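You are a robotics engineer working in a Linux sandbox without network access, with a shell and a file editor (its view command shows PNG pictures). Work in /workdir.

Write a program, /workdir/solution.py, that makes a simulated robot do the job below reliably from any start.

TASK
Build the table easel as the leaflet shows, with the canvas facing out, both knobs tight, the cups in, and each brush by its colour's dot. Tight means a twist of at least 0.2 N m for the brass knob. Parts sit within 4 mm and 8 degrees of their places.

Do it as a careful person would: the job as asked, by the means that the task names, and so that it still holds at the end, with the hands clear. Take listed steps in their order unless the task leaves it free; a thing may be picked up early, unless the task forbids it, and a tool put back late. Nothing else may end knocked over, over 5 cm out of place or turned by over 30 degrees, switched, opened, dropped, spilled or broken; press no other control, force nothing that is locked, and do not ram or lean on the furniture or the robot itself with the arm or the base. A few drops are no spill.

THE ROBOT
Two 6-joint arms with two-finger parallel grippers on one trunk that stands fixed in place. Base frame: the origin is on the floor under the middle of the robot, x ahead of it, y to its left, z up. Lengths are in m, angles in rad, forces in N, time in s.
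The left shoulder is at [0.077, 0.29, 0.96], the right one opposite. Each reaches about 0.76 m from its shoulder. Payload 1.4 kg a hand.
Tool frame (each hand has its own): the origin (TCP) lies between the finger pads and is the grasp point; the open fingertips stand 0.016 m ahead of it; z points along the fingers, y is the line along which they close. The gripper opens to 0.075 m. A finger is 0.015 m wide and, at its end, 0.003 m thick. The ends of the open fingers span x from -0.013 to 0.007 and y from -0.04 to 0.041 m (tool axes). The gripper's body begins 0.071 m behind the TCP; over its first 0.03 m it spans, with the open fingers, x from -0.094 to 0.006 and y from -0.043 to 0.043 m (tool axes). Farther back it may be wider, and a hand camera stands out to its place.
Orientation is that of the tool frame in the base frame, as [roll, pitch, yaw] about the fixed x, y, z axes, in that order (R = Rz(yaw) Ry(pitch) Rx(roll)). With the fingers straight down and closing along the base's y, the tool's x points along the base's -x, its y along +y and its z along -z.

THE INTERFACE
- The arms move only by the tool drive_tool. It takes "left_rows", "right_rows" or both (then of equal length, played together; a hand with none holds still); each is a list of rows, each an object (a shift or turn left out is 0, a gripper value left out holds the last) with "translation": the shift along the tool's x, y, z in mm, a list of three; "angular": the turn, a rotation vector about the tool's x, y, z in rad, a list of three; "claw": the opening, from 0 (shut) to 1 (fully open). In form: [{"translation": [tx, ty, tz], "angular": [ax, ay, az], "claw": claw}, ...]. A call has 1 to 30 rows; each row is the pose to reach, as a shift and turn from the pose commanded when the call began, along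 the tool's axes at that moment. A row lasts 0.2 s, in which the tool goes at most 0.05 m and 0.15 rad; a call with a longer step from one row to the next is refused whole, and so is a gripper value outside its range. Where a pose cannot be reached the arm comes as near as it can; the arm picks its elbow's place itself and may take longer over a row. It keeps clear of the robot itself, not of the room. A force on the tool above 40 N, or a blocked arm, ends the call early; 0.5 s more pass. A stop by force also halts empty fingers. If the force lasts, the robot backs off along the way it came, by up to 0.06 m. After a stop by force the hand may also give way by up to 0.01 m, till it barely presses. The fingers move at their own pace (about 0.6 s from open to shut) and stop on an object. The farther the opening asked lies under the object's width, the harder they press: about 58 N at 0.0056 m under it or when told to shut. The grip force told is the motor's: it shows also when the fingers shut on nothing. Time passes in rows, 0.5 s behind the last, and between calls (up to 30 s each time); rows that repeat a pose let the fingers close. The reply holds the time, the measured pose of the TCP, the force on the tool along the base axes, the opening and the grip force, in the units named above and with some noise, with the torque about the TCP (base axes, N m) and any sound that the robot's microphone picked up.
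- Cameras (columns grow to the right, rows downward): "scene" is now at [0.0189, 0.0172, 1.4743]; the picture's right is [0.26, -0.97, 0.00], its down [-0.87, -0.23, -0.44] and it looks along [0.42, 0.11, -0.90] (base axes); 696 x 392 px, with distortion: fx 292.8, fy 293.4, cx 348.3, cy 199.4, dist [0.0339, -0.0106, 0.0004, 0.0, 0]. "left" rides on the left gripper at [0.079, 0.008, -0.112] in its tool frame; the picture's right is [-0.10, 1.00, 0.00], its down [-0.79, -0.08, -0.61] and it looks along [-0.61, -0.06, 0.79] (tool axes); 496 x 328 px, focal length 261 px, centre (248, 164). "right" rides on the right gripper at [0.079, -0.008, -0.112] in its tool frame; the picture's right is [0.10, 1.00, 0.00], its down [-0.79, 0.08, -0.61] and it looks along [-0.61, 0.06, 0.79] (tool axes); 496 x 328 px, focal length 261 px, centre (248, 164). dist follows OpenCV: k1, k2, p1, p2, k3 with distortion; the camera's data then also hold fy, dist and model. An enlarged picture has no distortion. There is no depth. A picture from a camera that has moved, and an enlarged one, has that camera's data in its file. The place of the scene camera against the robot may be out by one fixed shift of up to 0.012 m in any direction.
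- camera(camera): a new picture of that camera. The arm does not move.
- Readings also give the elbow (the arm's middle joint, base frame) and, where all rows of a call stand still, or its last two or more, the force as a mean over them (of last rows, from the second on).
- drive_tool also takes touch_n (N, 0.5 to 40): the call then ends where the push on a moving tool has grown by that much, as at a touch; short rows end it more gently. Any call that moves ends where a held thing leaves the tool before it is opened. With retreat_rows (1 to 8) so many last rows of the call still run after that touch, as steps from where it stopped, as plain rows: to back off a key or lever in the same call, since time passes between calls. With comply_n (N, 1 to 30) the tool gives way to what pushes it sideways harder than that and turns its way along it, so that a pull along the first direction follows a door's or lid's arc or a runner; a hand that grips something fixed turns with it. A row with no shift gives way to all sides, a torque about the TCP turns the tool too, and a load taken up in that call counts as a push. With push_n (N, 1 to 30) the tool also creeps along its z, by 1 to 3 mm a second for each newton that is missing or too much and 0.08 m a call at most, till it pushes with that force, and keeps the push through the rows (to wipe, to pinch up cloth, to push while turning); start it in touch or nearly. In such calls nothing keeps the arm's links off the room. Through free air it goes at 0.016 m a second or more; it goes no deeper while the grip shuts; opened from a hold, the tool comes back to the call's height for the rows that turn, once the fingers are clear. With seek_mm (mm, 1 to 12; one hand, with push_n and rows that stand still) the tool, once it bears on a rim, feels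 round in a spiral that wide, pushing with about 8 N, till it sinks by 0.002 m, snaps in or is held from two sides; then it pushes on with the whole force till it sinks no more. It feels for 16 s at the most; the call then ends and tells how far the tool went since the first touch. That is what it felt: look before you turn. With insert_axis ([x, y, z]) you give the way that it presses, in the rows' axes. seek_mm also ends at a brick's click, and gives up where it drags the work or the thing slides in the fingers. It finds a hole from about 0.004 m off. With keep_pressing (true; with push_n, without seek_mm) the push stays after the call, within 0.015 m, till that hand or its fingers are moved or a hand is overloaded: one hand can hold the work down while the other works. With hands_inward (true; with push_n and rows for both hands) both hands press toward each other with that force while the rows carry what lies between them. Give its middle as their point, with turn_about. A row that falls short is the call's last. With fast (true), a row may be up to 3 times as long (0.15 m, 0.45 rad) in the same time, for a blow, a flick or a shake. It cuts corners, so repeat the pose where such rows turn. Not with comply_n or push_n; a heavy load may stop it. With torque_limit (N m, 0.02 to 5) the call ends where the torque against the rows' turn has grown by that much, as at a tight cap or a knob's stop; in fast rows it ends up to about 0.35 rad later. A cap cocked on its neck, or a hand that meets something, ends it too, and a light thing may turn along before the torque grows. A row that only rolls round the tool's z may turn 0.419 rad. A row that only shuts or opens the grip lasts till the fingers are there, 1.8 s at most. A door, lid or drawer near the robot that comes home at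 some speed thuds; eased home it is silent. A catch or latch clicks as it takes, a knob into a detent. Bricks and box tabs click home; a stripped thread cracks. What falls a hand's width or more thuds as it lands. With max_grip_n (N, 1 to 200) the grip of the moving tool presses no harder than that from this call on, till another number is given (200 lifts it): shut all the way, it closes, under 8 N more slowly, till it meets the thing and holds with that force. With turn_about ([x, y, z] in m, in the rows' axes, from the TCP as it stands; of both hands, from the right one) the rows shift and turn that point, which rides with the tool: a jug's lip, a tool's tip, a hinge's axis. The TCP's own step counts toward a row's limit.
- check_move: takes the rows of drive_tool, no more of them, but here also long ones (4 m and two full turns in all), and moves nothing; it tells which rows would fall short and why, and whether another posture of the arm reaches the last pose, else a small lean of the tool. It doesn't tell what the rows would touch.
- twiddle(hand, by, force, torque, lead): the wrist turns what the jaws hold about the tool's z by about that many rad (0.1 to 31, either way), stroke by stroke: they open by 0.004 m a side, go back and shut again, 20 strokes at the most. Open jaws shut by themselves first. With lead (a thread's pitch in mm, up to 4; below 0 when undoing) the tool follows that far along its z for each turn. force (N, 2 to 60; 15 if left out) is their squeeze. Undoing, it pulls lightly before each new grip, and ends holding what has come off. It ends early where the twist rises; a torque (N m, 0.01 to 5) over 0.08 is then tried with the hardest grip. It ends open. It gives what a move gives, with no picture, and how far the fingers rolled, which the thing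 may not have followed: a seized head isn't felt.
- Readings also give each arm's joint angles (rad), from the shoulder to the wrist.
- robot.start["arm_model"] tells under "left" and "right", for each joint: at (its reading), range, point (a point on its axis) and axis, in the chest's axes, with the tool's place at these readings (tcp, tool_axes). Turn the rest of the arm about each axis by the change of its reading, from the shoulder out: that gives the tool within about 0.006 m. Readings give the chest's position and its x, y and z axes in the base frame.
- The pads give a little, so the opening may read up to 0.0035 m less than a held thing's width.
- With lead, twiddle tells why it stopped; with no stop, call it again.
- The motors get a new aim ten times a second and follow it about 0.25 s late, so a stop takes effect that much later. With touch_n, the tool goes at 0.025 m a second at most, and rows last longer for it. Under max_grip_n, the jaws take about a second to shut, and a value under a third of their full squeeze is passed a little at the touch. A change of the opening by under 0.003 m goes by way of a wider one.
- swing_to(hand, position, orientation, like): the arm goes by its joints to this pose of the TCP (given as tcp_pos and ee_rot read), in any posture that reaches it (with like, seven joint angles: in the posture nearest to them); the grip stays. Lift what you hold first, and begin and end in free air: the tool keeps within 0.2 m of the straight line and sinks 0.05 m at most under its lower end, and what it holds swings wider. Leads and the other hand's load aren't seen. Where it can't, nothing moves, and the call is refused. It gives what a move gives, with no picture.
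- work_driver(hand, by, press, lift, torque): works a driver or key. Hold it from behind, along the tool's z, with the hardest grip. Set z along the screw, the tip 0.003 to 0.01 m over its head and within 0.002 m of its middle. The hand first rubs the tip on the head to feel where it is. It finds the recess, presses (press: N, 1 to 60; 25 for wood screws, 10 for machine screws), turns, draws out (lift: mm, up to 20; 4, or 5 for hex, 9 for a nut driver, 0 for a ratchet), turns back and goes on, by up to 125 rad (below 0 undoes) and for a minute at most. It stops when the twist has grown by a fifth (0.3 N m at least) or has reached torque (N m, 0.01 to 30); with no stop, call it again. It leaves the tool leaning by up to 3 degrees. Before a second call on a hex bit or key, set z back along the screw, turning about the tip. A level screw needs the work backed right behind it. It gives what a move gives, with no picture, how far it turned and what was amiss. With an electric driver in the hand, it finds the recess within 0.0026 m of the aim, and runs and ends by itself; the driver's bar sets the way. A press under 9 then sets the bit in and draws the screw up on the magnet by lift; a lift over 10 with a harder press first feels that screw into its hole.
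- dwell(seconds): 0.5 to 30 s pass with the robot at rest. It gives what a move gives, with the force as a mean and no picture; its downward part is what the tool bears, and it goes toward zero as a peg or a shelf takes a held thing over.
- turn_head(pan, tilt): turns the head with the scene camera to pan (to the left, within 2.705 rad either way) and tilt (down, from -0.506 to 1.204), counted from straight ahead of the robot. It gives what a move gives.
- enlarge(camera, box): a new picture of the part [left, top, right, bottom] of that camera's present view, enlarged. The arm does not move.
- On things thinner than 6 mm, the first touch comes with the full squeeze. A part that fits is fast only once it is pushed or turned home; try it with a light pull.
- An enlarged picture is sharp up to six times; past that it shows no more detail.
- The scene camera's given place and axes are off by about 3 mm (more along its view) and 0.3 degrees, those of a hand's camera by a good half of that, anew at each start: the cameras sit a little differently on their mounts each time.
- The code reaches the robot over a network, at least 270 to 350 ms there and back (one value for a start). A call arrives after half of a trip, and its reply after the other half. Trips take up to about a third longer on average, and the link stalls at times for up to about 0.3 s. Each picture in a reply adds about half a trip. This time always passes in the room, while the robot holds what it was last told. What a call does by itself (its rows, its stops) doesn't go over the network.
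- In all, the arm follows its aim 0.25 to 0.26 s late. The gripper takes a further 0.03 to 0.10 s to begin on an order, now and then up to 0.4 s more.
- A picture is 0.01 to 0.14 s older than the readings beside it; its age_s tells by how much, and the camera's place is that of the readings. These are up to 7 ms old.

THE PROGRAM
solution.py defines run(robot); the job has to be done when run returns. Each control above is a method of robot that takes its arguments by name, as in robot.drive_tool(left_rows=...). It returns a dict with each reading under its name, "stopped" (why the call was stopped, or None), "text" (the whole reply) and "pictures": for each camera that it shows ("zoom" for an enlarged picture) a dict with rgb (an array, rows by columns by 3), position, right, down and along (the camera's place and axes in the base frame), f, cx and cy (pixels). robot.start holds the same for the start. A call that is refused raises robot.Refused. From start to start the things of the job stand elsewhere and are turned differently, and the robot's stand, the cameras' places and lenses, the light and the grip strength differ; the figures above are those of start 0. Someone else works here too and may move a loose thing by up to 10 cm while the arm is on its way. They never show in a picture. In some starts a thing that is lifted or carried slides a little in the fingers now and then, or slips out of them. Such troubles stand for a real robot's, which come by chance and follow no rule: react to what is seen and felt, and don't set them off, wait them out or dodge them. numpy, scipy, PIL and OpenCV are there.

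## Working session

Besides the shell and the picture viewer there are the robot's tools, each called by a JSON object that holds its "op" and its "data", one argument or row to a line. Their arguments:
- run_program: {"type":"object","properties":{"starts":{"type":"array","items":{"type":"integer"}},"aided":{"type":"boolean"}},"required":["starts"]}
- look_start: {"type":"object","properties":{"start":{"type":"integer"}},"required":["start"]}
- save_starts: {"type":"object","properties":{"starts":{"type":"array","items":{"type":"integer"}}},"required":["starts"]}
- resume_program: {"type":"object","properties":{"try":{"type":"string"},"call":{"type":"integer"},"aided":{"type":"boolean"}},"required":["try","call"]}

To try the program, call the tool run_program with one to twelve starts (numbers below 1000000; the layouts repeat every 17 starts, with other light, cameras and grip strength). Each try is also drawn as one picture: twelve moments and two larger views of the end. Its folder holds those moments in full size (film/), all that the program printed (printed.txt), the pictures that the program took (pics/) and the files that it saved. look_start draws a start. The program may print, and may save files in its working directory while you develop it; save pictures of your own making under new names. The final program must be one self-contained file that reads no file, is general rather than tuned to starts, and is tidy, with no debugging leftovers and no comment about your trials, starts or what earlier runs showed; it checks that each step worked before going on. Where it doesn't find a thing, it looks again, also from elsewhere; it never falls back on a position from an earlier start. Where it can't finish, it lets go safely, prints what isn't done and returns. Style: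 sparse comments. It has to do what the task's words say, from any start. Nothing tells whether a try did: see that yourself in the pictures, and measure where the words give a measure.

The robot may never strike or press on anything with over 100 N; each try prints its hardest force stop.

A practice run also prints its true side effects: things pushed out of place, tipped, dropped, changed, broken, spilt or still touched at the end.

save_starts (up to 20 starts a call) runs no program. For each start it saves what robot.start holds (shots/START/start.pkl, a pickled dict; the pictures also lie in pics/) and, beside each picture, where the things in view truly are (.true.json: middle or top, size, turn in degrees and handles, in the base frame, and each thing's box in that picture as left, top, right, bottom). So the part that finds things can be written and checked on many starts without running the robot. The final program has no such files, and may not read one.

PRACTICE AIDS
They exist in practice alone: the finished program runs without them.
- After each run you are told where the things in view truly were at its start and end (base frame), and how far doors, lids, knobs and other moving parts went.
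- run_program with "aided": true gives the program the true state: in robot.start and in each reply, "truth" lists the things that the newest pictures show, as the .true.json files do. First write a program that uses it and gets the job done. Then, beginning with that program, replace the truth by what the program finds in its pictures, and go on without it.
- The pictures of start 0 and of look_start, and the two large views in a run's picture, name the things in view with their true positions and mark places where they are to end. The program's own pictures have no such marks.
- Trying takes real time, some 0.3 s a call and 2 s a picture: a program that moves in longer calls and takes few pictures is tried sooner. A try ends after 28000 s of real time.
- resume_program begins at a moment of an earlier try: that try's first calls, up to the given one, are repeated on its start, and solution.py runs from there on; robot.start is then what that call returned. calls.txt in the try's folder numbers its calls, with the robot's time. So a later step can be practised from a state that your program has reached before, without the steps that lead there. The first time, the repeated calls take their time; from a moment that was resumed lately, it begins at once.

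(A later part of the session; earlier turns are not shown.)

```bash
cd /workdir && cat src/e_vision.py
```

```text
from d_models import *  #dev


# ---------------------------------------------------------------- pictures and edge fitting

GAMMA = 2.0
LINEAR = (255 * (np.arange(256) / 255) ** GAMMA).astype(np.float32)
MIX = np.array([[0.3, 0.5, 0.2], [0.8, -0.8, 0], [0.25, 0.25, -0.5]], np.float32)


PAINTS = {  # hue, saturation and value, once the mat has been balanced to MAT_COLOUR
    'pink': ((312, 359), (0.22, 1), (50, 999)), 'teal': ((166, 196), (0.35, 1), (30, 999)),
    'walnut': ((0, 48), (0.17, 0.62), (15, 128)), 'white': ((0, 360), (0, 0.14), (105, 999)),
    'brass': ((35, 68), (0.55, 1), (35, 200)), 'wood': ((24, 44), (0.26, 0.63), (55, 999)),
    'red': ((-14, 17), (0.5, 1), (50, 999)), 'yellow': ((46, 66), (0.55, 1), (85, 999)),
    'green': ((75, 128), (0.4, 1), (40, 999)), 'blue': ((198, 240), (0.35, 1), (45, 999))}
MAT_COLOUR = np.array([105, 130, 115])


class View:
    """A picture without distortion. It is placed where its eye is now believed to be."""

    def __init__(self, picture, eye):
        self.eye, self.rgb = eye, np.ascontiguousarray(picture['rgb'], np.uint8)
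        self.f, self.c = picture['f'], np.array([picture['cx'], picture['cy']]) - 0.5
        if picture.get('dist') is not None:
            K = np.array([[self.f, 0, self.c[0]], [0, picture.get('fy', self.f), self.c[1]], [0, 0, 1]])
            square = np.array([[self.f, 0, self.c[0]], [0, self.f, self.c[1]], [0, 0, 1]])
            self.rgb = cv2.undistort(self.rgb, K, np.array(picture['dist'], float), None, square)
        u, _, vt = np.linalg.svd(np.array([picture['right'], picture['down'], picture['along']], float).T)
        self.told = pose(picture['position'], u @ vt)
        self.size = np.array(self.rgb.shape[1::-1])
        self._tones = self._distances = self._hsv = None

    @property
    def T(self):
        return self.eye.camera

    def project(self, X, T=None):
        P = apply(inv(self.T if T is None else T), X)
        return P[..., :2] / np.maximum(P[..., 2:], 1e-3) * self.f + self.c

    def inside(self, uv, margin=3):
        return ((uv > margin) & (uv < self.size - 1 - margin)).all(-1)

    def ray(self, uv):
        uv = (np.asarray(uv, float) - self.c) / self.f
        return unit(np.concatenate([uv, np.ones_like(uv[..., :1])], -1) @ self.T[:3, :3].T)

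    def on_level(self, uv, z):
        ray = self.ray(uv)
        return self.T[:3, 3] + ray * (z - self.T[2, 3]) / np.minimum(ray[..., 2:], -1e-3)

    def painted(self, paint):
        if self._hsv is None:
            smooth = cv2.GaussianBlur(self.rgb.astype(np.float32), (0, 0), 0.8)
            balanced = cv2.cvtColor(smooth * self.eye.gains.astype(np.float32), cv2.COLOR_RGB2HSV)
            self._hsv = *cv2.split(balanced), np.clip((np.maximum.reduce(cv2.split(smooth)) - 238) / 5, 0, 3)
        (h0, h1), (s0, s1), (v0, v1) = PAINTS[paint]
        h, s, v, glare = self._hsv
        shaded = self.eye.name != 'scene'  # a hand shades what its camera sees
        slack = glare + shaded
        return (((h - h0 + 6 * slack) % 360 <= h1 - h0 + 12 * slack) & (s >= s0 - 0.05 * slack) & (s <= s1 + 0.05 * slack)
                & (v >= v0 * (0.45 if shaded else 1)) & (v <= v1))

    def pixels(self, uv):
        u, v = np.moveaxis(np.clip(uv + 0.5, 0, self.size - 1).astype(np.int32), -1, 0)
        return v, u

    def tones(self):
        """Brightness and two colour differences, in linear light."""
        if self._tones is None:
            self._tones = cv2.transform(cv2.GaussianBlur(LINEAR[self.rgb], (0, 0), 0.7), MIX)
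        return self._tones

    def distances(self):
        """For eight directions, each pixel's distance from the nearest edge that runs that way."""
        if self._distances is None:
            tones = cv2.transform(cv2.GaussianBlur(self.rgb.astype(np.float32), (0, 0), 1.0), MIX)
            gx, gy = cv2.Sobel(tones, -1, 1, 0), cv2.Sobel(tones, -1, 0, 1)
            best = (gx * gx + gy * gy).argmax(2)[..., None]
            scale = 1000 / (tones[..., 0] + 50)
            gx, gy = (np.take_along_axis(g, best, 2)[..., 0] * scale for g in (gx, gy))
            edge = cv2.Canny(gx.astype(np.int16), gy.astype(np.int16), 130, 220, L2gradient=True) > 0
            way = np.arctan2(gy, gx) / math.pi * 8
            maps = [edge & (np.abs((way - k + 4) % 8 - 4) < 0.95) for k in range(8)]
            self._distances = np.stack([cv2.distanceTransform((~m).astype(np.uint8), cv2.DIST_L2, 3) for m in maps])
            self._distances[:, [0, -1], :] = self._distances[:, :, [0, -1]] = 99
            np.minimum(self._distances, 99, out=self._distances)
        return self._distances

    def crossings(self, uv, normal, reach):
        """Along each normal: the offsets of the edges met and their strengths (0 to 1)."""
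        d = np.arange(-reach - 2, reach + 3, dtype=np.float32)
        line = 0
        for t in (-1.5, 0, 1.5):
            p = uv + t * normal[:, ::-1] * [1, -1]
            xy = (p[:, None] + d[None, :, None] * normal[:, None]).astype(np.float32)
            line = line + cv2.remap(self.tones(), xy, None, cv2.INTER_LINEAR, borderMode=cv2.BORDER_REPLICATE) / 3
        g = np.linalg.norm(line[:, 2:] - line[:, :-2], axis=2)
        a, b, c = g[:, :-2], g[:, 1:-1], g[:, 2:]
        peak = (b > a) & (b >= c)
        offset = d[2:-2] + np.where(peak, (c - a) / np.maximum(2 * (2 * b - a - c), 1e-6), 0)
        level = (np.maximum(line[:, 2:-2, 0], 0.5) / 255) ** (1 / GAMMA)
        contrast = (b / (GAMMA * level ** (GAMMA - 1) * (255 * level + 50) * 0.07)) ** 3
        return offset, peak * contrast / (1 + contrast)


def unhidden(eye, X, blockers):
    keep = np.ones(len(X), bool)
    for shape, T, grow in blockers:
        if keep.any():
            back = inv(T)
            keep[keep] = ~shape.hides(apply(back, eye), apply(back, X[keep]), grow)
    return keep


def in_the_way(eye, middle, radius, blockers):
    """Those blockers that may stand between the eye and a ball."""
    if not blockers:
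        return []
    offsets = np.array([apply(T, s.middle) for s, T, _ in blockers]) - eye
    ray = middle - eye
    along = np.clip(offsets @ ray / (ray @ ray), 0, 1)
    apart = np.linalg.norm(offsets - along[:, None] * ray, axis=1) - along * radius
    return [b for b, d in zip(blockers, apart) if d < b[0].radius + 0.015]


def way_of(normal):
    return np.round(np.arctan2(normal[:, 1], normal[:, 0]) / math.pi * 8).astype(int) % 8


class Sight:
    """A shape in a view. The unknowns x (unit normal beforehand) nudge it by moves @ x, the camera by sways @ x.
    Riders are blockers that are given in the camera's frame."""

    def __init__(self, view, shape, T, moves, sways, blockers=(), riders=(), thing=None):
        self.view, self.shape, self.T, self.moves, self.sways = view, shape, T, moves, sways
        self.blockers = in_the_way(view.T[:3, 3], apply(T, shape.middle), shape.radius, blockers)
        self.riders, self.thing = riders, thing

    def shown(self, X, C):
        keep = self.view.inside(self.view.project(X, C)) & ((X - C[:3, 3]) @ C[:3, 2] > 0.03)
        keep[keep] = unhidden(C[:3, 3], X[keep], [(s, C @ T, grow) for s, T, grow in self.riders] + self.blockers)
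        return keep

    def colours(self, x):
        """For each painted spot in sight, whether the picture has its colour."""
        C, T = nudged(self.view.T, self.sways @ x), nudged(self.T, self.moves @ x)
        eye = apply(inv(T), C[:3, 3])
        X, normal = self.shape.spots[:, :3], self.shape.spots[:, 3:]
        keep = ((unit(eye - X) * normal).sum(1) > 0.4) & ~self.shape.hides(eye, X, -0.3 * MM)
        keep &= self.shown(apply(T, X), C)
        X, paints = apply(T, X[keep]), self.shape.paints[keep]
        hits = [self.view.painted(p)[self.view.pixels(self.view.project(X[paints == p], C))] for p in set(paints)]
        return np.concatenate(hits + [[]])

    def prepare(self, x, step):
        view = self.view
        C, T = nudged(view.T, self.sways @ x), nudged(self.T, self.moves @ x)
        eye = C[:3, 3]
        X, tangent, index = self.shape.sample(apply(inv(T), eye), step / view.f)
        X, tangent = apply(T, X), tangent @ T[:3, :3].T
        keep = self.shown(X, C)
        self.X, tangent, self.index = X[keep], tangent[keep] @ C[:3, :3], index[keep]
        P = (self.X - eye) @ C[:3, :3]
        flat = P[:, :2] / P[:, 2:]
        self.uv = flat * view.f + view.c
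        self.normal = unit(tangent[:, :2] - flat * tangent[:, 2:])[:, ::-1] * [1, -1]
        faces = self.shape.edges[self.index]
        outward = unit(faces[:, 6:9] + faces[:, 9:12]) @ T[:3, :3].T * np.hypot(0.15 * MM, 0.3 * P[:, 2:] / view.f)
        rates, self.swell = [], 0
        for k in (0, 1):
            g = (C[:3, k] - flat[:, k:k + 1] * C[:3, 2]) * view.f / P[:, 2:]
            self.swell = self.swell + (g * outward).sum(1) * self.normal[:, k]
            rates.append(np.hstack([g, np.cross(self.X - T[:3, 3], g)]) @ self.moves
                         - np.hstack([g, np.cross(self.X - eye, g)]) @ self.sways)
        self.rates = np.stack(rates, 1)
        self.J = (self.rates * self.normal[:, :, None]).sum(1)
        sight = apply(inv(T), eye) - faces[:, :3]
        bevel = (np.minimum((faces[:, 6:9] * sight).sum(1), (faces[:, 9:12] * sight).sum(1)) > 0) & (faces[:, 13] >= 0)
        shared = np.bincount(self.index)[self.index] * np.where(bevel, 0.8, 0.03)
        self.trust, self.due = 1 / (0.8 + len(P) / 150 + shared), np.where(bevel, self.shape.crisp, 1)


def search(sights, x, rng, tries=1500):
    """Coarse search for the unknowns, by annealed sampling on the edge maps. Gives distinct candidates."""
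    for s in sights:
        s.prepare(x, 5)
    total = sum(len(s.uv) for s in sights)
    if total < 6:
        return [x]
    stride = total // 260 + 1
    parts = []
    for s in sights:
        if len(s.uv):
            way = way_of(s.normal[::stride])
            parts.append((s.view, s.uv[::stride].astype(np.float32), s.rates[::stride].astype(np.float32), way))
    count = sum(len(p[1]) for p in parts)
    J = np.vstack([s.J for s in sights])
    gains, basis = np.linalg.eigh(J.T @ J / len(J))
    gains = np.sqrt(np.maximum(gains, 1e-9))

    def score(xs, width):
        hits = 0
        for view, uv, rates, way in parts:
            d = (xs - x).T.astype(np.float32)
            u = np.clip(uv[:, :1] + rates[:, 0] @ d + 0.5, 0, view.size[0] - 1).astype(np.int32)
            v = np.clip(uv[:, 1:] + rates[:, 1] @ d + 0.5, 0, view.size[1] - 1).astype(np.int32)
            hits = hits + (1 / (1 + (view.distances()[way[:, None], v, u] / width) ** 2)).sum(0)
        return hits / count - 0.004 * (xs * xs).sum(1)

    width = float(np.clip(gains.max() / 4, 2, 9))
    xs = x + (rng.normal(size=(tries, len(x))) * np.where(gains > width / 2, 1.3, 0.3)) @ basis.T
    xs[0] = x
    while True:
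        xs = xs[np.argsort(-score(xs, width))[:300]]
        seen = (xs @ basis) * gains
        chosen, free = [], np.ones(len(xs), bool)
        while free.any() and len(chosen) < 12:
            chosen.append(int(free.argmax()))
            free &= np.linalg.norm(seen - seen[chosen[-1]], axis=1) > max(width * 0.7, 2)
        xs = xs[chosen]
        if width < 1.6:
            return list(xs[:3])
        steps = rng.normal(size=(len(xs), 50, len(x))) * np.minimum(0.35 * width / gains, 0.6)
        steps[:, 0] = 0
        xs = (xs[:, None] + steps @ basis.T).reshape(-1, len(x))
        width *= 0.75


def refine(sights, x, widths=(3.0, 1.5, 0.9), step=4):
    """Robust least squares on the edges near the outline. Gives x, its covariance and a score.
    In each sight the shape may look a little swollen or shrunk."""
    n, score = len(x), 0.0
    x = np.append(x, np.zeros(len(sights)))
    H = np.eye(len(x))
    for width in widths:
        found = []
        for s, own in zip(sights, np.eye(len(sights))):
            s.prepare(x[:n], step)
            s.match = np.zeros(len(s.uv))
            if len(s.uv):
                found.append((s, np.hstack([s.J, np.outer(s.swell, own)]),
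                              *s.view.crossings(s.uv, s.normal, int(2.5 * width + 2))))
        if not found:
            break
        J, offset, strength = (np.vstack([f[k] for f in found]) for k in (1, 2, 3))
        trust = np.concatenate([s.trust for s, *_ in found])
        start = x * (np.arange(len(x)) < n)
        for w in (width, width, 0.8 * width, 0.7 * width):
            miss = offset - (J @ (x - start))[:, None]
            like = strength * np.exp(-0.5 * (miss / w) ** 2)
            share = like / (like.sum(1, keepdims=True) + 0.15)
            H = np.eye(len(x)) + (J.T * (share.sum(1) * trust)) @ J
            x = x + np.linalg.solve(H, J.T @ ((share * miss).sum(1) * trust) - x)
        match = (np.minimum(2 * strength, 1) * np.exp(-0.5 * (offset - (J @ (x - start))[:, None]) ** 2)).max(1)
        score = match.mean() - 0.004 * x @ x
        for s, b in zip(sights, x[n:]):  #dev
            s.b = b  #dev
        for s, *_ in found:
            s.match, match = match[:len(s.J)], match[len(s.J):]
    return x[:n], np.linalg.inv(H)[:n, :n], score


class Fit:
    """The unknowns that best explain some sights; match is the share of the outline that lies on edges."""

    def __init__(self, sights, tries=1500):
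        x = np.zeros(sights[0].moves.shape[1])
        if tries:
            starts = search(sights, x, np.random.default_rng(0), tries)
            x = max((refine(sights, s, (2.5, 1.2), 7) for s in starts), key=lambda r: r[2])[0]
        self.x, self.cov, _ = refine(sights, x, (1.5, 0.9) if tries else (3.0, 1.5, 0.9))
        self.sights = sights
        match = np.concatenate([s.match for s in sights])
        missed = sum((1 - s.match) @ s.due for s in sights)
        self.count, self.match = len(match), match.sum() / max(match.sum() + missed, 1)

    def colour(self):
        hits = np.concatenate([s.colours(self.x) for s in self.sights])
        return (hits.sum() + 1.5) / (len(hits) + 2)

    def evidence(self):
        return self.count * (self.match - 0.45 - 0.5 * (1 - self.colour()) ** 2) - self.x @ self.x
```

```bash
cd /workdir && cat src/g_world.py
```

```text
from f_robot import *  #dev


# ---------------------------------------------------------------- finding and following the parts

PARTS = ('canvas', 'ledge', 'clamp', 'rail', *BRUSH_COLOURS, 'upright', 'upright', 'brace',
         'cup', 'cup', 'knob', 'knob', 'peg', 'peg')
RESTS = {  # the ways in which a part can lie, as turns about its y; the usual ones come first
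    'canvas': ([0], [90]), 'ledge': ([0], [-90, 90, 164]), 'clamp': ([9.4, 0], [-90, 90, 180]),
    'rail': ([0], [90]), 'brace': ([0], [90]), 'upright': ([0], [90]), 'peg': ([90], [0]),
    'cup': ([0], [90, 180]), 'knob': ([0], [90, 180]), **{colour: ([0], [90]) for colour in BRUSH_COLOURS}}

SLOTS = {  # where the racks hold parts upright
    'upright': [(0, -190), (70, -190)], 'canvas': [(80, -325)],
    **{colour: [(5, y) for y in (-255, -300, -345, -390)] for colour in BRUSH_COLOURS}}


def resting(kind, degrees):
    """A part's pose on the plane z = 0, its middle over the origin."""
    T = spin(EY, degrees)
    X = apply(T, SHAPES[kind].points)
    return shifted(T, -np.array([*(X.min(0) + X.max(0))[:2] / 2, X[:, 2].min()]))


class World:
    def __init__(self, robot):
        self.robot, self.belief = robot, Belief()
        self.head = Head(robot, self.belief)
        self.arms = [Arm(robot, name, self.belief) for name in ('left', 'right')]
        self.things = [Thing(kind, self.belief) for kind in ('base', *PARTS)]
        self.base, self.kit = self.things[0], None
        self.base.fitted = True
        self.rng, self.mishaps = np.random.default_rng(0), []

    def known(self):
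        return [t for t in self.things if t.place is not None]

    def other(self, arm):
        return self.arms[arm is self.arms[0]]

    def blockers(self, eye, but=None):
        """What hides things from an eye: that which stands in the room, and that which rides with it."""
        room = [(s, self.kit, -0.3 * MM) for s in PROPS + RACKS if s is not but]
        room += [(t.shape, t.T, (-0.3 if t is self.base else 0.3) * MM) for t in self.known() if t is not but and t.arm is not eye]
        riders = [(t.shape, t.T, 1.5 * MM) for t in self.known() if t is not but and t.arm is eye]
        for arm in self.arms:
            body = arm.body(arm.q, arm.width)
            fingers = [(f.shape, f.T, 1.2 * MM) for f in arm.fingers if f is not but]
            if arm is eye:
                riders += fingers + [(PALM, arm.H, 3 * MM)]
            else:
                room += fingers + [(s, T, 4 * MM) for s, T in body[:4]]
        return room, [(s, inv(eye.camera) @ T, grow) for s, T, grow in riders]

    def weigh(self, views, things, fixtures=(), tries=1500):
        """Fits things, and the cameras along with them, to the views."""
        owners = list(dict.fromkeys(v.eye for v in views)) + things
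        L, gain = self.belief.whiten(np.vstack([o.rates() for o in owners]))
        rows = dict(zip(owners, L.reshape(-1, 6, len(L))))
        sights = []
        for v in views:
            sights += [Sight(v, t.shape, t.T, rows[t], rows[v.eye], *self.blockers(v.eye, t), t) for t in things]
            sights += [Sight(v, s, self.kit, 0 * L[:6], rows[v.eye], *self.blockers(v.eye, s)) for s in fixtures]
        fit = Fit(sights, tries)
        fit.gain = gain
        return fit

    def in_view(self, view, shape, T):
        middle = apply(T, shape.middle)
        depth = (middle - view.T[:3, 3]) @ view.T[:3, 2]
        if depth < shape.radius:
            return depth > -shape.radius
        return view.inside(view.project(middle), -1.3 * shape.radius / depth * view.f)

    def orient(self, view, but=()):
        """Places a camera by the board and the well known parts; parts that are not where they were get doubted."""
        marks = [t for t in self.known() if not t.arm and t not in but and t.doubt() < 1.5 * MM
                 and self.in_view(view, t.shape, t.T)]
        fixtures = [s for s in PROPS + RACKS if self.in_view(view, s, self.kit)] + [MAT]
        for tries in (1500, 6000):
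            fit = self.weigh([view], marks, fixtures, tries)
            before = view.T  #dev
            if fit.count < 40 or fit.match > 0.5:
                break
            if view.eye is not self.head and tries == 1500:
                view.eye.unsettle(25)
        if fit.count < 40 or fit.match < 0.5:
            note('orient FAILED' if fit.count >= 40 else '  orient none', view.eye.name, fit.count, fit.match)  #dev
            return False
        self.belief.learn(fit)
        note('  orient', view.eye.name, fit.count, fit.match, fit.x @ fit.x, gap(view.T, before) / MM)  #dev
        for s in fit.sights:
            if s.thing and len(s.match) > 25 and s.match.mean() < 0.35:
                note('doubt', s.thing.kind, len(s.match), s.match.mean())  #dev
                s.thing.blur(spread(2, 0.03))
        self.balance(view)
        return True

    def balance(self, view):
        grid = itertools.product(np.linspace(MAT.low[0], MAT.high[0], 22)[1:-1], np.linspace(-0.4, 0.4, 60), [0])
        X = apply(self.kit, list(grid))
        X = X[Sight(view, MAT, self.kit, None, None, *self.blockers(view.eye)).shown(X, view.T)]
        if len(X) > 200:
            view.eye.gains = MAT_COLOUR / np.median(view.rgb[view.pixels(view.project(X))], axis=0)

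    def follow(self, thing, views, tries=1500, least=0.5):
        """Refines a part's pose. True if it was seen, False if it is not there, None if the views do not tell."""
        views = [v for v in views if self.in_view(v, thing.shape, thing.T)]
        if not views:
            return None
        fit = self.weigh(views, [thing], tries=tries)
        before = thing.T  #dev
        if fit.count < 16:
            return None
        spare = fit.match - least - fit.x @ fit.x / 150 - max(0, 0.5 - fit.colour()) / 2
        seen = bool(spare > 0) if abs(spare) > 2 / fit.count else None
        if seen:
            self.belief.learn(fit)
        note('  follow' if seen else 'follow FAILED' if seen is False else 'follow UNSURE', thing.kind, *[f'{s.view.eye.name[0]}{len(s.match)}:{s.match.sum() / max(len(s.match), 1):.2f}/{getattr(s, "b", 0):.1f}' for s in fit.sights], 'col', fit.colour(), 'x2', fit.x @ fit.x, gap(thing.T, before) / MM)  #dev
        return seen

    def reconsider(self, thing, views):
        """Whether views from two sides show the part clearly better at another height, or leaning on something."""
        cov, least = self.belief.cov.copy(), max(self.weigh(views, [thing]).match, 0.55)
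        size, axes = thing.shape.high - thing.shape.low, np.kron(np.eye(2), thing.T[:3, :3])
        thing.blur(axes @ spread(8, np.minimum(0.01 / np.sqrt(size @ size - size ** 2), 0.3)) @ axes.T)
        if self.follow(thing, views, 6000, least):
            note('RECONSIDERED', thing.kind, least)  #dev
            return True
        self.belief.cov = cov
        return False

    def settle(self, thing):
        """A loose part that seems to sink into the mat, or to hover just over it, rests on it."""
        foot = min(apply(inv(self.kit) @ thing.T, thing.shape.points), key=lambda point: point[2])
        if -4 * MM < foot[2] < 2.5 * MM and MAT.outside(foot[:2], 2) < -2 * MM and not thing.fitted:
            rates = lever(apply(self.kit, foot) - thing.T[:3, 3]) @ thing.rates()
            self.belief.observe(rates[2], -foot[2], 0.15 * MM)
            note('  settle', thing.kind, foot[2] / MM)  #dev

    def look(self, views, thing=None, least=0.5):
        """Takes in new views. Tells whether the given part was seen in them."""
        for view in views:
            self.orient(view, [thing])
        seen = self.follow(thing, views, least=least) if thing else None
        for other in self.known():
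            if other is not thing and not other.arm and other.doubt() > 1.5 * MM:
                self.follow(other, views, 500)
        for view in views:  #dev
            keep_view(self, view)  #dev
        check(self, thing, len(views))  #dev
        return seen

    def find_kit(self, view):
        """Finds the green mat and fits the board's outlines to the picture."""
        hsv = cv2.cvtColor(cv2.GaussianBlur(view.rgb.astype(np.float32), (0, 0), 1.2), cv2.COLOR_RGB2HSV)
        best = None
        for hues in ((62, 172), (100, 200), (48, 120)):
            mask = cv2.morphologyEx(cv2.inRange(hsv, (hues[0], 0.08, 50), (hues[1], 0.34, 220)),
                                    cv2.MORPH_OPEN, np.ones((3, 3)))
            _, labels, stats, _ = cv2.connectedComponentsWithStats(mask)
            for label in np.flatnonzero(stats[1:, cv2.CC_STAT_AREA] > 3000) + 1:
                eye = view.T[:3, 3]
                flat = view.on_level(np.argwhere(labels == label)[:, ::-1], eye[2] - 1) - eye
                a, b, c, _ = cv2.boxPoints(cv2.minAreaRect(flat[:, :2].astype(np.float32)))
                short, long = sorted((a - b, c - b), key=norm)
                middle = eye + np.array([*(a + c) / 2, -1]) * (MAT.high[1] - MAT.low[1]) / norm(long)
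                for turn in (0, math.pi):
                    kit = pose(middle, rot(EZ * (heading(short) + turn))) @ pose(-EX * MAT.middle[0])
                    moves = np.diag([0.015, 0.015, 0.015, 0, 0, 0.03])
                    fit = Fit([Sight(view, s, kit, moves, 0 * moves) for s in [MAT, self.base.shape] + RACKS], 4000)
                    if best is None or fit.match > best[0]:
                        best = fit.match, nudged(kit, moves @ fit.x)
            if best and best[0] > 0.55:
                note('kit', best[0], best[1][:3, 3] / MM, heading(best[1][:3, 0]) / DEG)  #dev
                self.kit = best[1]
                self.base.put(self.kit, spread((0.3, 0.3, 0.05), (0, 0, 0.002)))
                self.balance(view)
                return True
        return False

    def likely_poses(self, thing, view, rests):
        """Poses on the table at which the part's outline and colour fit a view, the best first."""
        shape, eye = thing.shape, view.T[:3, 3]
        paint = shape.paints[0]
        mask = view.painted(paint).astype(np.uint8)
        lookalikes = [(t.shape, t.T) for t in self.known() if paint in t.shape.paints or t.kind == 'canvas']
        for s, T in lookalikes:
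            for corners in s.corners:
                if ((apply(T, corners) - eye) @ view.T[:3, 2]).min() > 0.03:
                    cv2.fillConvexPoly(mask, cv2.convexHull(view.project(apply(T, corners)).astype(np.int32)), 0)
        near = cv2.blur(mask.astype(np.float32), (int(0.012 * view.f / (eye[2] - self.kit[2, 3])) + 1,) * 2) > 0.15
        grid = np.stack(np.meshgrid(np.arange(-0.3, 0.24, 0.003), np.arange(-0.62, 0.66, 0.003), [0.0]), -1)
        grid = apply(self.kit, grid.reshape(-1, 3))
        found, still = [], np.zeros((6, 1))
        for degrees in rests:
            rest = resting(thing.kind, degrees)
            heart = apply(rest, shape.spots[shape.paints == paint, :3].mean(0))
            rest = shifted(rest, -heart * [1, 1, 0])
            uv = view.project(grid + EZ * heart[2])
            places = grid[view.inside(uv) & near[view.pixels(uv)]]
            cells, members = np.unique((places[:, :2] / 0.12).round(), axis=0, return_inverse=True)
            reach = np.linalg.norm(apply(rest, shape.points)[:, :2], axis=1).max()
            turns = 1 if thing.kind in ROUND and degrees != 90 else 4 * int(np.clip(reach / 0.004, 4, 18))
            for cell, yaw in itertools.product(range(len(cells)), np.arange(turns) * 360 / turns):
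                here, lie = places[members.ravel() == cell], pose(R=self.kit[:3, :3]) @ spin(EZ, yaw) @ rest
                scale = view.f / norm(here.mean(0) - eye)
                sight = Sight(view, shape, shifted(lie, here.mean(0)), still, still)
                sight.prepare(np.zeros(1), shape.radius * scale / 6)
                if len(sight.X) > 15:
                    v, u = view.pixels(view.project(sight.X + (here - here.mean(0))[:, None]))
                    score = (1 / (1 + (view.distances()[way_of(sight.normal), v, u] / (0.002 * scale)) ** 2)).mean(1)
                    found += [(score[k], shifted(lie, here[k])) for k in np.argsort(-score)[:12:3]]
        chosen = []
        for score, T in sorted(found, key=lambda f: -f[0])[:400]:
            if score > 0.4 and len(chosen) < 10 and all(
                    norm(apply(T, shape.middle) - apply(U, shape.middle)) > 0.008 or norm(gap(T, U)[3:]) > 0.6 for U in chosen):
                chosen.append(T)
        return [self.set_down(thing, T, eye) for T in chosen]

    def set_down(self, thing, T, eye):
        """Slides a pose along the line of sight onto the lowest level at which the part has room."""
        racked = T[2, 2] > 0.9 and thing.shape.high[2] > 0.09
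        below = [(s, self.kit) for s in [MAT] + ([] if racked else [self.base.shape] + PROPS + RACKS)]
        ray = apply(T, thing.shape.middle) - eye
        foot = apply(T, thing.shape.points)[:, 2].min() - self.kit[2, 3]
        for level in (-MAT_THICK, 0, REST_HEIGHT + thing.shape.low[2] / MM, REST_HEIGHT, 19, BASE_TOP):
            lower = shifted(T, ray * (level * MM - foot) / ray[2])
            if clearance([(thing.shape, shifted(lower, EZ * up)) for up in (0, 0.005, 0.01)], below, 0) > -2 * MM:
                break
        return lower

    def best_pose(self, thing, poses, view):
        """Fits the part from each pose; gives the poses that are borne out, the best first."""
        fits = []
        for T in poses:
            self.suppose(thing, T)
            fit = self.weigh([view], [thing], tries=400)
            T = nudged(T, fit.sights[0].moves @ fit.x)
            others = [(t.shape, t.T) for t in self.known()[1:] if t is not thing] + [(LEAFLET, self.kit)]
            if fit.count > 15 and fit.evidence() > 0 and any(
                    clearance([(thing.shape, shifted(T, EZ * up))], others, 0) > -4 * MM for up in (0, 6 * MM)):
                fits.append((fit.evidence(), T))
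        thing.place = None
        return [T for _, T in sorted(fits, key=lambda f: -f[0])]

    def suppose(self, thing, T):
        lean = 0.04 if thing.kind == 'cup' else min(0.2, 0.004 / thing.shape.radius)
        thing.put(T, spread(3, np.array([lean, lean, 0.12])))

    def confirm(self, thing, eye):
        close = eye.picture(apply(thing.T, thing.shape.points))
        seen = self.follow(thing, [close], least=0.55)
        keep_view(self, close)  #dev
        return seen

    def find_at(self, thing, views, poses):
        """Looks for a part at some given poses, as in its rack."""
        taken, fits = [t.middle for t in self.known() if t is not thing], []
        for T in poses:
            thing.put(T, spread(1, 0.015))
            shown = [v for v in views if self.in_view(v, thing.shape, T)]
            if shown and all(norm(thing.middle - middle) > 0.012 for middle in taken):
                fit = self.weigh(shown, [thing], tries=300)
                if fit.count > 15 and fit.match > 0.5 and fit.colour() > 0.5:
                    fits.append((fit.evidence(), T))
        for _, T in sorted(fits, key=lambda f: -f[0])[:2]:
            thing.put(T, spread(1, 0.015))
            if self.confirm(thing, views[0].eye):
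                return True
        thing.forget()
        return False

    def find(self, thing, views, hints=(), verify=lambda thing: True):
        """Looks for a part all over the views, and confirms it in an enlarged picture."""
        if self.find_at(thing, views, [self.kit @ at_mm(*slot) for slot in SLOTS.get(thing.kind, ())] + list(hints)):
            return True
        for rests in RESTS[thing.kind]:
            for view in views:
                poses = self.best_pose(thing, self.likely_poses(thing, view, rests), view)
                for _ in range(2):
                    if not poses:
                        break
                    middle = apply(poses[0], thing.shape.middle)
                    close = view.eye.picture(apply(poses[0], thing.shape.points))
                    here = [norm(apply(T, thing.shape.middle) - middle) < 0.02 for T in poses]
                    for T in self.best_pose(thing, itertools.compress(poses, here), close)[:1]:
                        self.suppose(thing, T)
                        if self.follow(thing, [close]) and verify(thing):
                            keep_view(self, close)  #dev
                            return True
                    thing.place = None
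                    poses = [T for T, done in zip(poses, here) if not done]
        return False

    def keep_up(self):
        """Looks from above whether board, easel or loose parts have moved. Gives the parts that are gone."""
        robot = [(self.head.block, self.head.camera[:3, 3])] + [(arm.mount_block, arm.chain.shoulder) for arm in self.arms]
        easel = [(t.block, t.T[:3, 3]) for t in self.known() if t.fitted]
        view = self.head.picture(apply(self.kit, [*MAT.points, (0, 0, 0.25)]), 0.02)
        for members, seen in ((robot, lambda: self.orient(view, self.things)), (easel, lambda: self.follow(self.base, [view]))):
            for shift in (0.4, 6, 30):
                self.belief.jolt(members, self.kit[:3, 3], spread((shift, shift, 0), (0, 0, shift / 300)))
                if seen() is not False:
                    break
        for thing in self.known()[1:]:
            thing.blur(spread(0.15, 0.003))
        self.look([view])
        gone = []
        for thing in self.known():
            if not thing.fitted and self.in_view(view, thing.shape, thing.T):
                fit = self.weigh([view], [thing], tries=0)
                if fit.count > 8 and (fit.match < 0.5 or fit.colour() < 0.4):
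                    note('suspect', thing.kind, fit.count, fit.match, fit.colour())  #dev
                    thing.blur(spread(2, 0.04))
                    if self.confirm(thing, self.head) is False:
                        thing.forget()
                        gone.append(thing)
        return gone

    def overviews(self):
        """Three enlarged pictures that cover the table round the mat."""
        views = []
        for y in (-0.33, 0.35, 0.0):
            corners = [(x, y + dy, z) for x, z in ((-0.25, 0), (0.1, 0.2)) for dy in (-0.22, 0.22)]
            views.append(self.head.picture(apply(self.kit, corners), 0.0))
            self.orient(views[-1])
        return views
```

```bash
cd /workdir && cat src/j_job.py; cat tmp/stress.py
```

```text
from i_hand import *  #dev


# ---------------------------------------------------------------- the job

class Job(Handler):
    def survey(self):
        for arm in self.arms:
            arm.swing_to(self.parking(arm))
            arm.parked = True
        for pan, tilt in ((0.1, 1.0), (0.5, 0.9), (-0.4, 0.9), (0.0, 0.7)):
            if self.find_kit(self.head.turn(pan, tilt)):
                break
        else:
            raise Setback('the board with the base was not found')
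        views = self.overviews()
        for thing in self.things[1:]:
            self.find(thing, views[1::-1] + views[2:] if thing.kind in BARS else views)
        self.brush_holes = self.read_dots()
        for arm in self.arms:
            self.carry_out('a first look', lambda: self.calibrate(arm))

    def calibrate(self, arm):
        """Learns how an arm and its camera truly stand, from its fingers and two views of the board."""
        for x, y, z, yaw, tilt in ((-0.2, 0.3, 0.25, 0.0, 0.15), (-0.17, 0.38, 0.16, -0.5, 0.35)):
            place = apply(self.kit, [x, y * arm.side, z])
            place[0] = max(place[0], 0.29)
            self.travel(arm, pose(place, tool_axes(yaw * arm.side, tilt)), OPENING)
            view = arm.picture()
            fit = self.weigh([view], arm.fingers)
            self.belief.learn(fit)
            note('fingers', fit.count, fit.match, arm.errors[7] / MM)  #dev
            self.look([view])
        self.park(arm)
        return True

    def read_dots(self):
        """For each colour, the hole that has its dot."""
        dots = apply(self.base.T, np.array([(DOT_X, y, BASE_TOP) for _, y in BRUSH_HOLES]) * MM)
        view = self.head.picture(dots)
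        self.orient(view)
        rgb = np.median(view.rgb[view.pixels(view.project(dots[:, None] + circle(12) * 2 * MM))], axis=1) * self.head.gains
        hues = cv2.cvtColor(rgb[None].astype(np.float32), cv2.COLOR_RGB2HSV)[0, :, 0]
        order = min(itertools.permutations(BRUSH_COLOURS),
                    key=lambda colours: norm(wrap((hues - [np.mean(PAINTS[c][0]) for c in colours]) * DEG)))
        note('dots', hues, order)  #dev
        return dict(zip(order, BRUSH_HOLES))

    def second_look(self, thing):
        """Checks from another side, with a hand's camera, that a strayed part is there and how it lies."""
        for arm in sorted(self.arms, key=lambda arm: norm(arm.chain.shoulder - thing.middle)):
            if self.view_from_hand(arm, thing.middle, unlike=None if arm.parked else arm.camera[:3, 3], dips=(40, 50, 65, 80)):
                self.orient(arm.picture(), [thing])
                views = [eye.picture(apply(thing.T, thing.shape.points)) for eye in (arm, self.head)]
                seen = self.reconsider(thing, views) or self.follow(thing, views, least=0.55)
                [keep_view(self, view) for view in views], check(self, thing, 2)  #dev
                self.park(arm)
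                return seen
        return True

    def seek(self, things, hints=(), needed=False):
        """Looks for parts from above; for a needed one also with the hands' cameras, all round the board."""
        for arm in self.arms:
            self.park(arm)
        views = self.overviews()
        if any([self.find(thing, views, hints, self.second_look) for thing in things]) or not needed:
            return
        for x, y in itertools.product((-0.12, 0.06), (-0.12, 0.12, -0.3, 0.3, -0.5, 0.5)):
            arm = self.arms[y < 0]
            self.park(self.other(arm))
            if self.view_from_hand(arm, apply(self.kit, [x, y, 0.03]), distances=(0.3, 0.36), dips=(45, 55, 65, 80)):
                view = arm.picture()
                self.look([view])
                if self.find(things[0], [view], hints) and self.second_look(things[0]):
                    return
                things[0].forget()
        raise Setback('it was not found')

    # Where the parts belong

    def nearest(self, kind, y):
        fitted = [t for t in self.things if t.kind == kind and t.fitted]
        return min(fitted, key=lambda t: norm(t.T[:3, 3] - apply(self.base.T, EY * y * MM)))

    def across(self, z):
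        """The frame midway between the uprights, z mm above their feet."""
        a, b = (apply(self.nearest('upright', y).T, EZ * z * MM) for y in POSTS)
        return pose((a + b) / 2, rot(EZ * (heading(a - b) - math.pi / 2)))

    def hole_seats(self, x, y, depth=WELL_DEPTH, forces=(3, 5)):
        return [Seat(lambda d: self.base.T @ at_mm(x, y, BASE_TOP - depth + d), depth, forces, 2.5)]

    def peg_seats(self, y):
        def short(d):
            T = self.nearest('upright', y).T
            T = T @ spin(EZ, 180 * (T[:3, 0] @ self.kit[:3, 0] < 0))
            return T @ at_mm(-7 - d, 0, PEG_HOLE) @ spin(EY, 90)
        seat = Seat(short, 28, (3, 5), 2.5)
        return [seat, seat.stretch(seat.start, 14, 2.4)]

    def bar_seats(self, z):
        """Over the thin studs a bar may lean toward the robot, which lets the arm reach farther."""
        def leaning(most):
            def short(d):
                lean = np.interp(z + d, (175, 195, 212), (0, min(most, 5), most)) * np.clip(d / 15, 0, 1)
                return self.across(z + d + 6) @ spin(EY, -lean) @ at_mm(z=-6)
            return Seat(short, STUD_TIP - z, (1, 2, 4), 1.0, most / 15, 183 - z)
        return [leaning(most) for most in (0, 8, 15)]

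    def canvas_seats(self):
        def leaning(most):
            def short(d):
                return self.across(LEDGE_AT + 11.8 + d) @ at_mm(-14.8) @ spin(EY, -np.interp(d, (0, 12), (most / 3, most)))
            return Seat(short, 11.8, (1,), 0.5, most / 10, -9)
        return [leaning(most) for most in (3, 7, 11)]

    def knob_seats(self, y, start=RAIL_TOP + THREAD):
        return [Seat(lambda d: self.nearest('upright', y).T @ at_mm(z=start + d), STUD_TIP - start, (1,), 1.0)]

    # The steps

    def steps(self):
        """The leaflet's steps, each a name and an action that tells whether the step is done."""
        def fit(name, kind, seats, *where):
            return name, lambda: self.fit(kind, seats(*where))

        def tighten(y):
            self.keep_up()
            knob = self.nearest('knob', y)
            self.tighten(knob, self.nearest('upright', y))
            knob.seats = self.knob_seats(y, RAIL_TOP)
            return True

        sides = list(zip(('left ', 'right '), POSTS, CUP_HOLES))
        return [
            ('board within reach', self.bring_near),
            *[fit(side + 'upright', 'upright', self.hole_seats, 0, y, MORTISE_DEPTH, (3, 6, 9)) for side, y, _ in sides],
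            fit('brace', 'brace', self.bar_seats, MORTISE_DEPTH),
            *[fit(side + 'peg', 'peg', self.peg_seats, y) for side, y, _ in sides],
            fit('ledge', 'ledge', self.bar_seats, LEDGE_AT),
            fit('canvas', 'canvas', self.canvas_seats),
            fit('clamp', 'clamp', self.bar_seats, LEDGE_AT + 111.6),
            fit('top rail', 'rail', self.bar_seats, SHOULDER),
            *[step for side, y, _ in sides for step in (
                fit(side + 'knob', 'knob', self.knob_seats, y), (side + 'knob tight', lambda y=y: tighten(y)))],
            *[fit(side + 'cup', 'cup', self.hole_seats, *hole) for side, _, hole in sides],
            *[fit(colour + ' brush', colour, lambda c: self.hole_seats(*self.brush_holes[c]), colour) for colour in BRUSH_COLOURS],
            ('last look', self.inspect)]

    def bring_near(self):
        """Draws a far board a little nearer, once no part lies in its way."""
        distance = np.mean([(inv(arm.mount) @ self.kit)[0, 3] for arm in self.arms])
        note('distance', distance / MM)  #dev
        if distance < 0.548:
            return True
        self.keep_up()
        missing = [t for t in self.things if t.place is None]
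        if missing:
            self.seek(missing)
        outlines = {t: apply(inv(self.kit) @ t.T, t.shape.points)[:, :2] for t in self.known()}
        off_mat = [t for t, X in outlines.items() if MAT.outside(X, 2).max() > 8 * MM]
        for thing in off_mat:
            if MAT.outside(outlines[thing] + [0.06, 0], 2).min() < 5 * MM:
                spots = [seat for seat, in self.stages(thing) if abs(seat.short(0)[2, 2] - thing.T[2, 2]) < 0.5]
                spots.sort(key=lambda seat: seat.cost + 3 * norm(seat.short(0)[:3, 3] - thing.middle))
                self.move(self.plan([thing], spots[:12]))
                return False
        try:
            self.draw_board(min(42, (distance - 0.52) / MM))
        finally:
            self.keep_up()
            for thing in off_mat:
                thing.forget()
            self.seek(off_mat)
        return True

    def fit(self, kind, seats):
        """Makes one move with a part of that kind. True once one is home."""
        def loose():
            return [t for t in self.known() if t.kind == kind and not t.fitted]

        gone = self.keep_up()
        if gone and loose():
            self.seek(gone)
        missing = [t for t in self.things if t.kind == kind and t.place is None]
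        if missing:
            self.seek(missing, [seats[0].short(d) for d in np.arange(0, seats[0].depth, 4)], not loose())
        if not any(seats[0].has(thing) for thing in loose()):
            begun = [t for t in loose() if seats[0].engages(t)]
            rest = [seat.stretch(seat.left(t), 0) for t in begun for seat in seats]
            plan = self.plan(begun or loose(), rest or seats)
            note('PLAN', plan.arm.name, plan.cost, plan.grasp.G[:3, 3] / MM, 'z', (plan.seat.short(0) @ plan.twin @ plan.grasp.G)[:3, 2] * 10, 'jaws', plan.approach[0] / MM, 'seat', plan.seat.cost, plan.seat.stop if plan.seat.forces else 'STAGE')  #dev
            self.mishaps.append(plan)
            self.move(plan)
            self.mishaps.pop()
        for thing in loose():
            if seats[0].has(thing):
                thing.fitted, thing.seats, self.mishaps = True, seats, []
                if kind == 'upright':
                    thing.put(pose(seats[0].short(0)[:3, 3], thing.T[:3, :3]), spread(3, 0.012))
                return True
        return False

    def looks_right(self, thing, view):
        seat = thing.seats[0]
        thing.blur(spread(0.7, 0.01))
        if self.follow(thing, [view]) is not False and seat.has(thing, 4, 4, 8):
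            return True
        thing.put(seat.short(0) @ seat.twin(thing), spread(2, 0.02))
        return self.confirm(thing, self.head) is not False and seat.has(thing, 4, 6, 8)

    def inspect(self):
        """Looks over the finished easel. A cup or brush that is no longer home is put back."""
        for arm in self.arms:
            self.park(arm)
        self.keep_up()
        view = self.head.picture(np.vstack([apply(t.T, t.shape.points) for t in self.things if t.fitted]), 0.01)
        self.orient(view)
        for thing in self.things[1:]:
            if thing.fitted and self.looks_right(thing, view):
                continue
            note('AMISS', thing.kind)  #dev
            if thing.kind not in ('cup', *BRUSH_COLOURS):
                print('The %s does not look right.' % thing.kind)
                continue
            if thing.fitted:
                thing.fitted = False
                thing.forget()
            if not self.fit(thing.kind, thing.seats):
                return False
        return True

    def carry_out(self, name, action):
        for _ in range(12):
            try:
                if action():
                    return True
            except (Setback, self.robot.Refused) as trouble:
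                print('%s: %s' % (name, trouble))
                note('SETBACK', name, trouble)  #dev
        return False

    def withdraw(self):
        for arm in self.arms:
            self.carry_out('hands clear', lambda: self.park(arm) or True)


def run(robot):
    job = Job(robot)
    steps = job.steps()
    try:
        job.survey()
        while steps and job.carry_out(*steps[0]):
            steps.pop(0)
        job.withdraw()
    except (Setback, robot.Refused) as trouble:
        print(trouble)
    print('Not done: ' + ', '.join(name for name, _ in steps) if steps else 'The easel is built.')
"""surveys from recorded, altered pictures; serves each enlargement by the most similar recorded one"""
from harness import *
import io,glob,re
def alter(rgb,gain,blur,noise,cast):
    x=rgb.astype(np.float32)*gain*np.array(cast,np.float32)
    if blur: x=cv2.GaussianBlur(x,(0,0),blur)
    return np.clip(x+np.random.default_rng(0).normal(size=x.shape)*noise,0,255).astype(np.uint8)
class Loose(Replay):
    k=0
    def enlarge(s,camera,box):
        s.k+=1; return min((c for c in s.C if c[0]=='enlarge' and c[1]['camera']=='scene'),key=lambda c:norm(np.subtract(c[1]['box'],box)))[2]
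class J(Job):
    def calibrate(s,a): return True
if __name__=='__main__':
  V=eval(sys.argv[1])
  for run in sys.argv[2:]:
    R=Loose(run); R.C=R.C[:[c[0] for c in R.C].index('check_move')]; P=[(p,p['rgb']) for c in R.C if isinstance(c[2],dict) for p in (c[2].get('pictures') or {}).values()]
    for v in V:
        for p,rgb in P: p['rgb']=alter(rgb,*v)
        R.n=R.k=0; f=io.StringIO(); devlog.HOOK.update(n=lambda:R.k,file=f); j=J(R); e=''
        try:
            j.survey(); compare(j,[t for c in R.C[5:6] for t in c[2]['truth']],true_kit(j))
        except (AssertionError,Setback,IndexError) as x: e=f'DIV {x}'
        L=f.getvalue().splitlines(); bad=[m[0] for m in re.finditer(r'\w+:\[(\S+) (\S+) (\S+)\] tilt (\d+)/(\d+)',L[-1]) if norm([float(m[k]) for k in(1,2,3)])>4.5 or abs(int(m[4])-int(m[5]))>9]
        print(run,v[0],j.head.gains.round(2)[1],e,'missing',[t.kind for t in j.things if t.place is None],bad,[' '.join(l.split()[2:7]) for l in L if 'FAILED' in l or 'UNSURE' in l][:2],flush=True)
```

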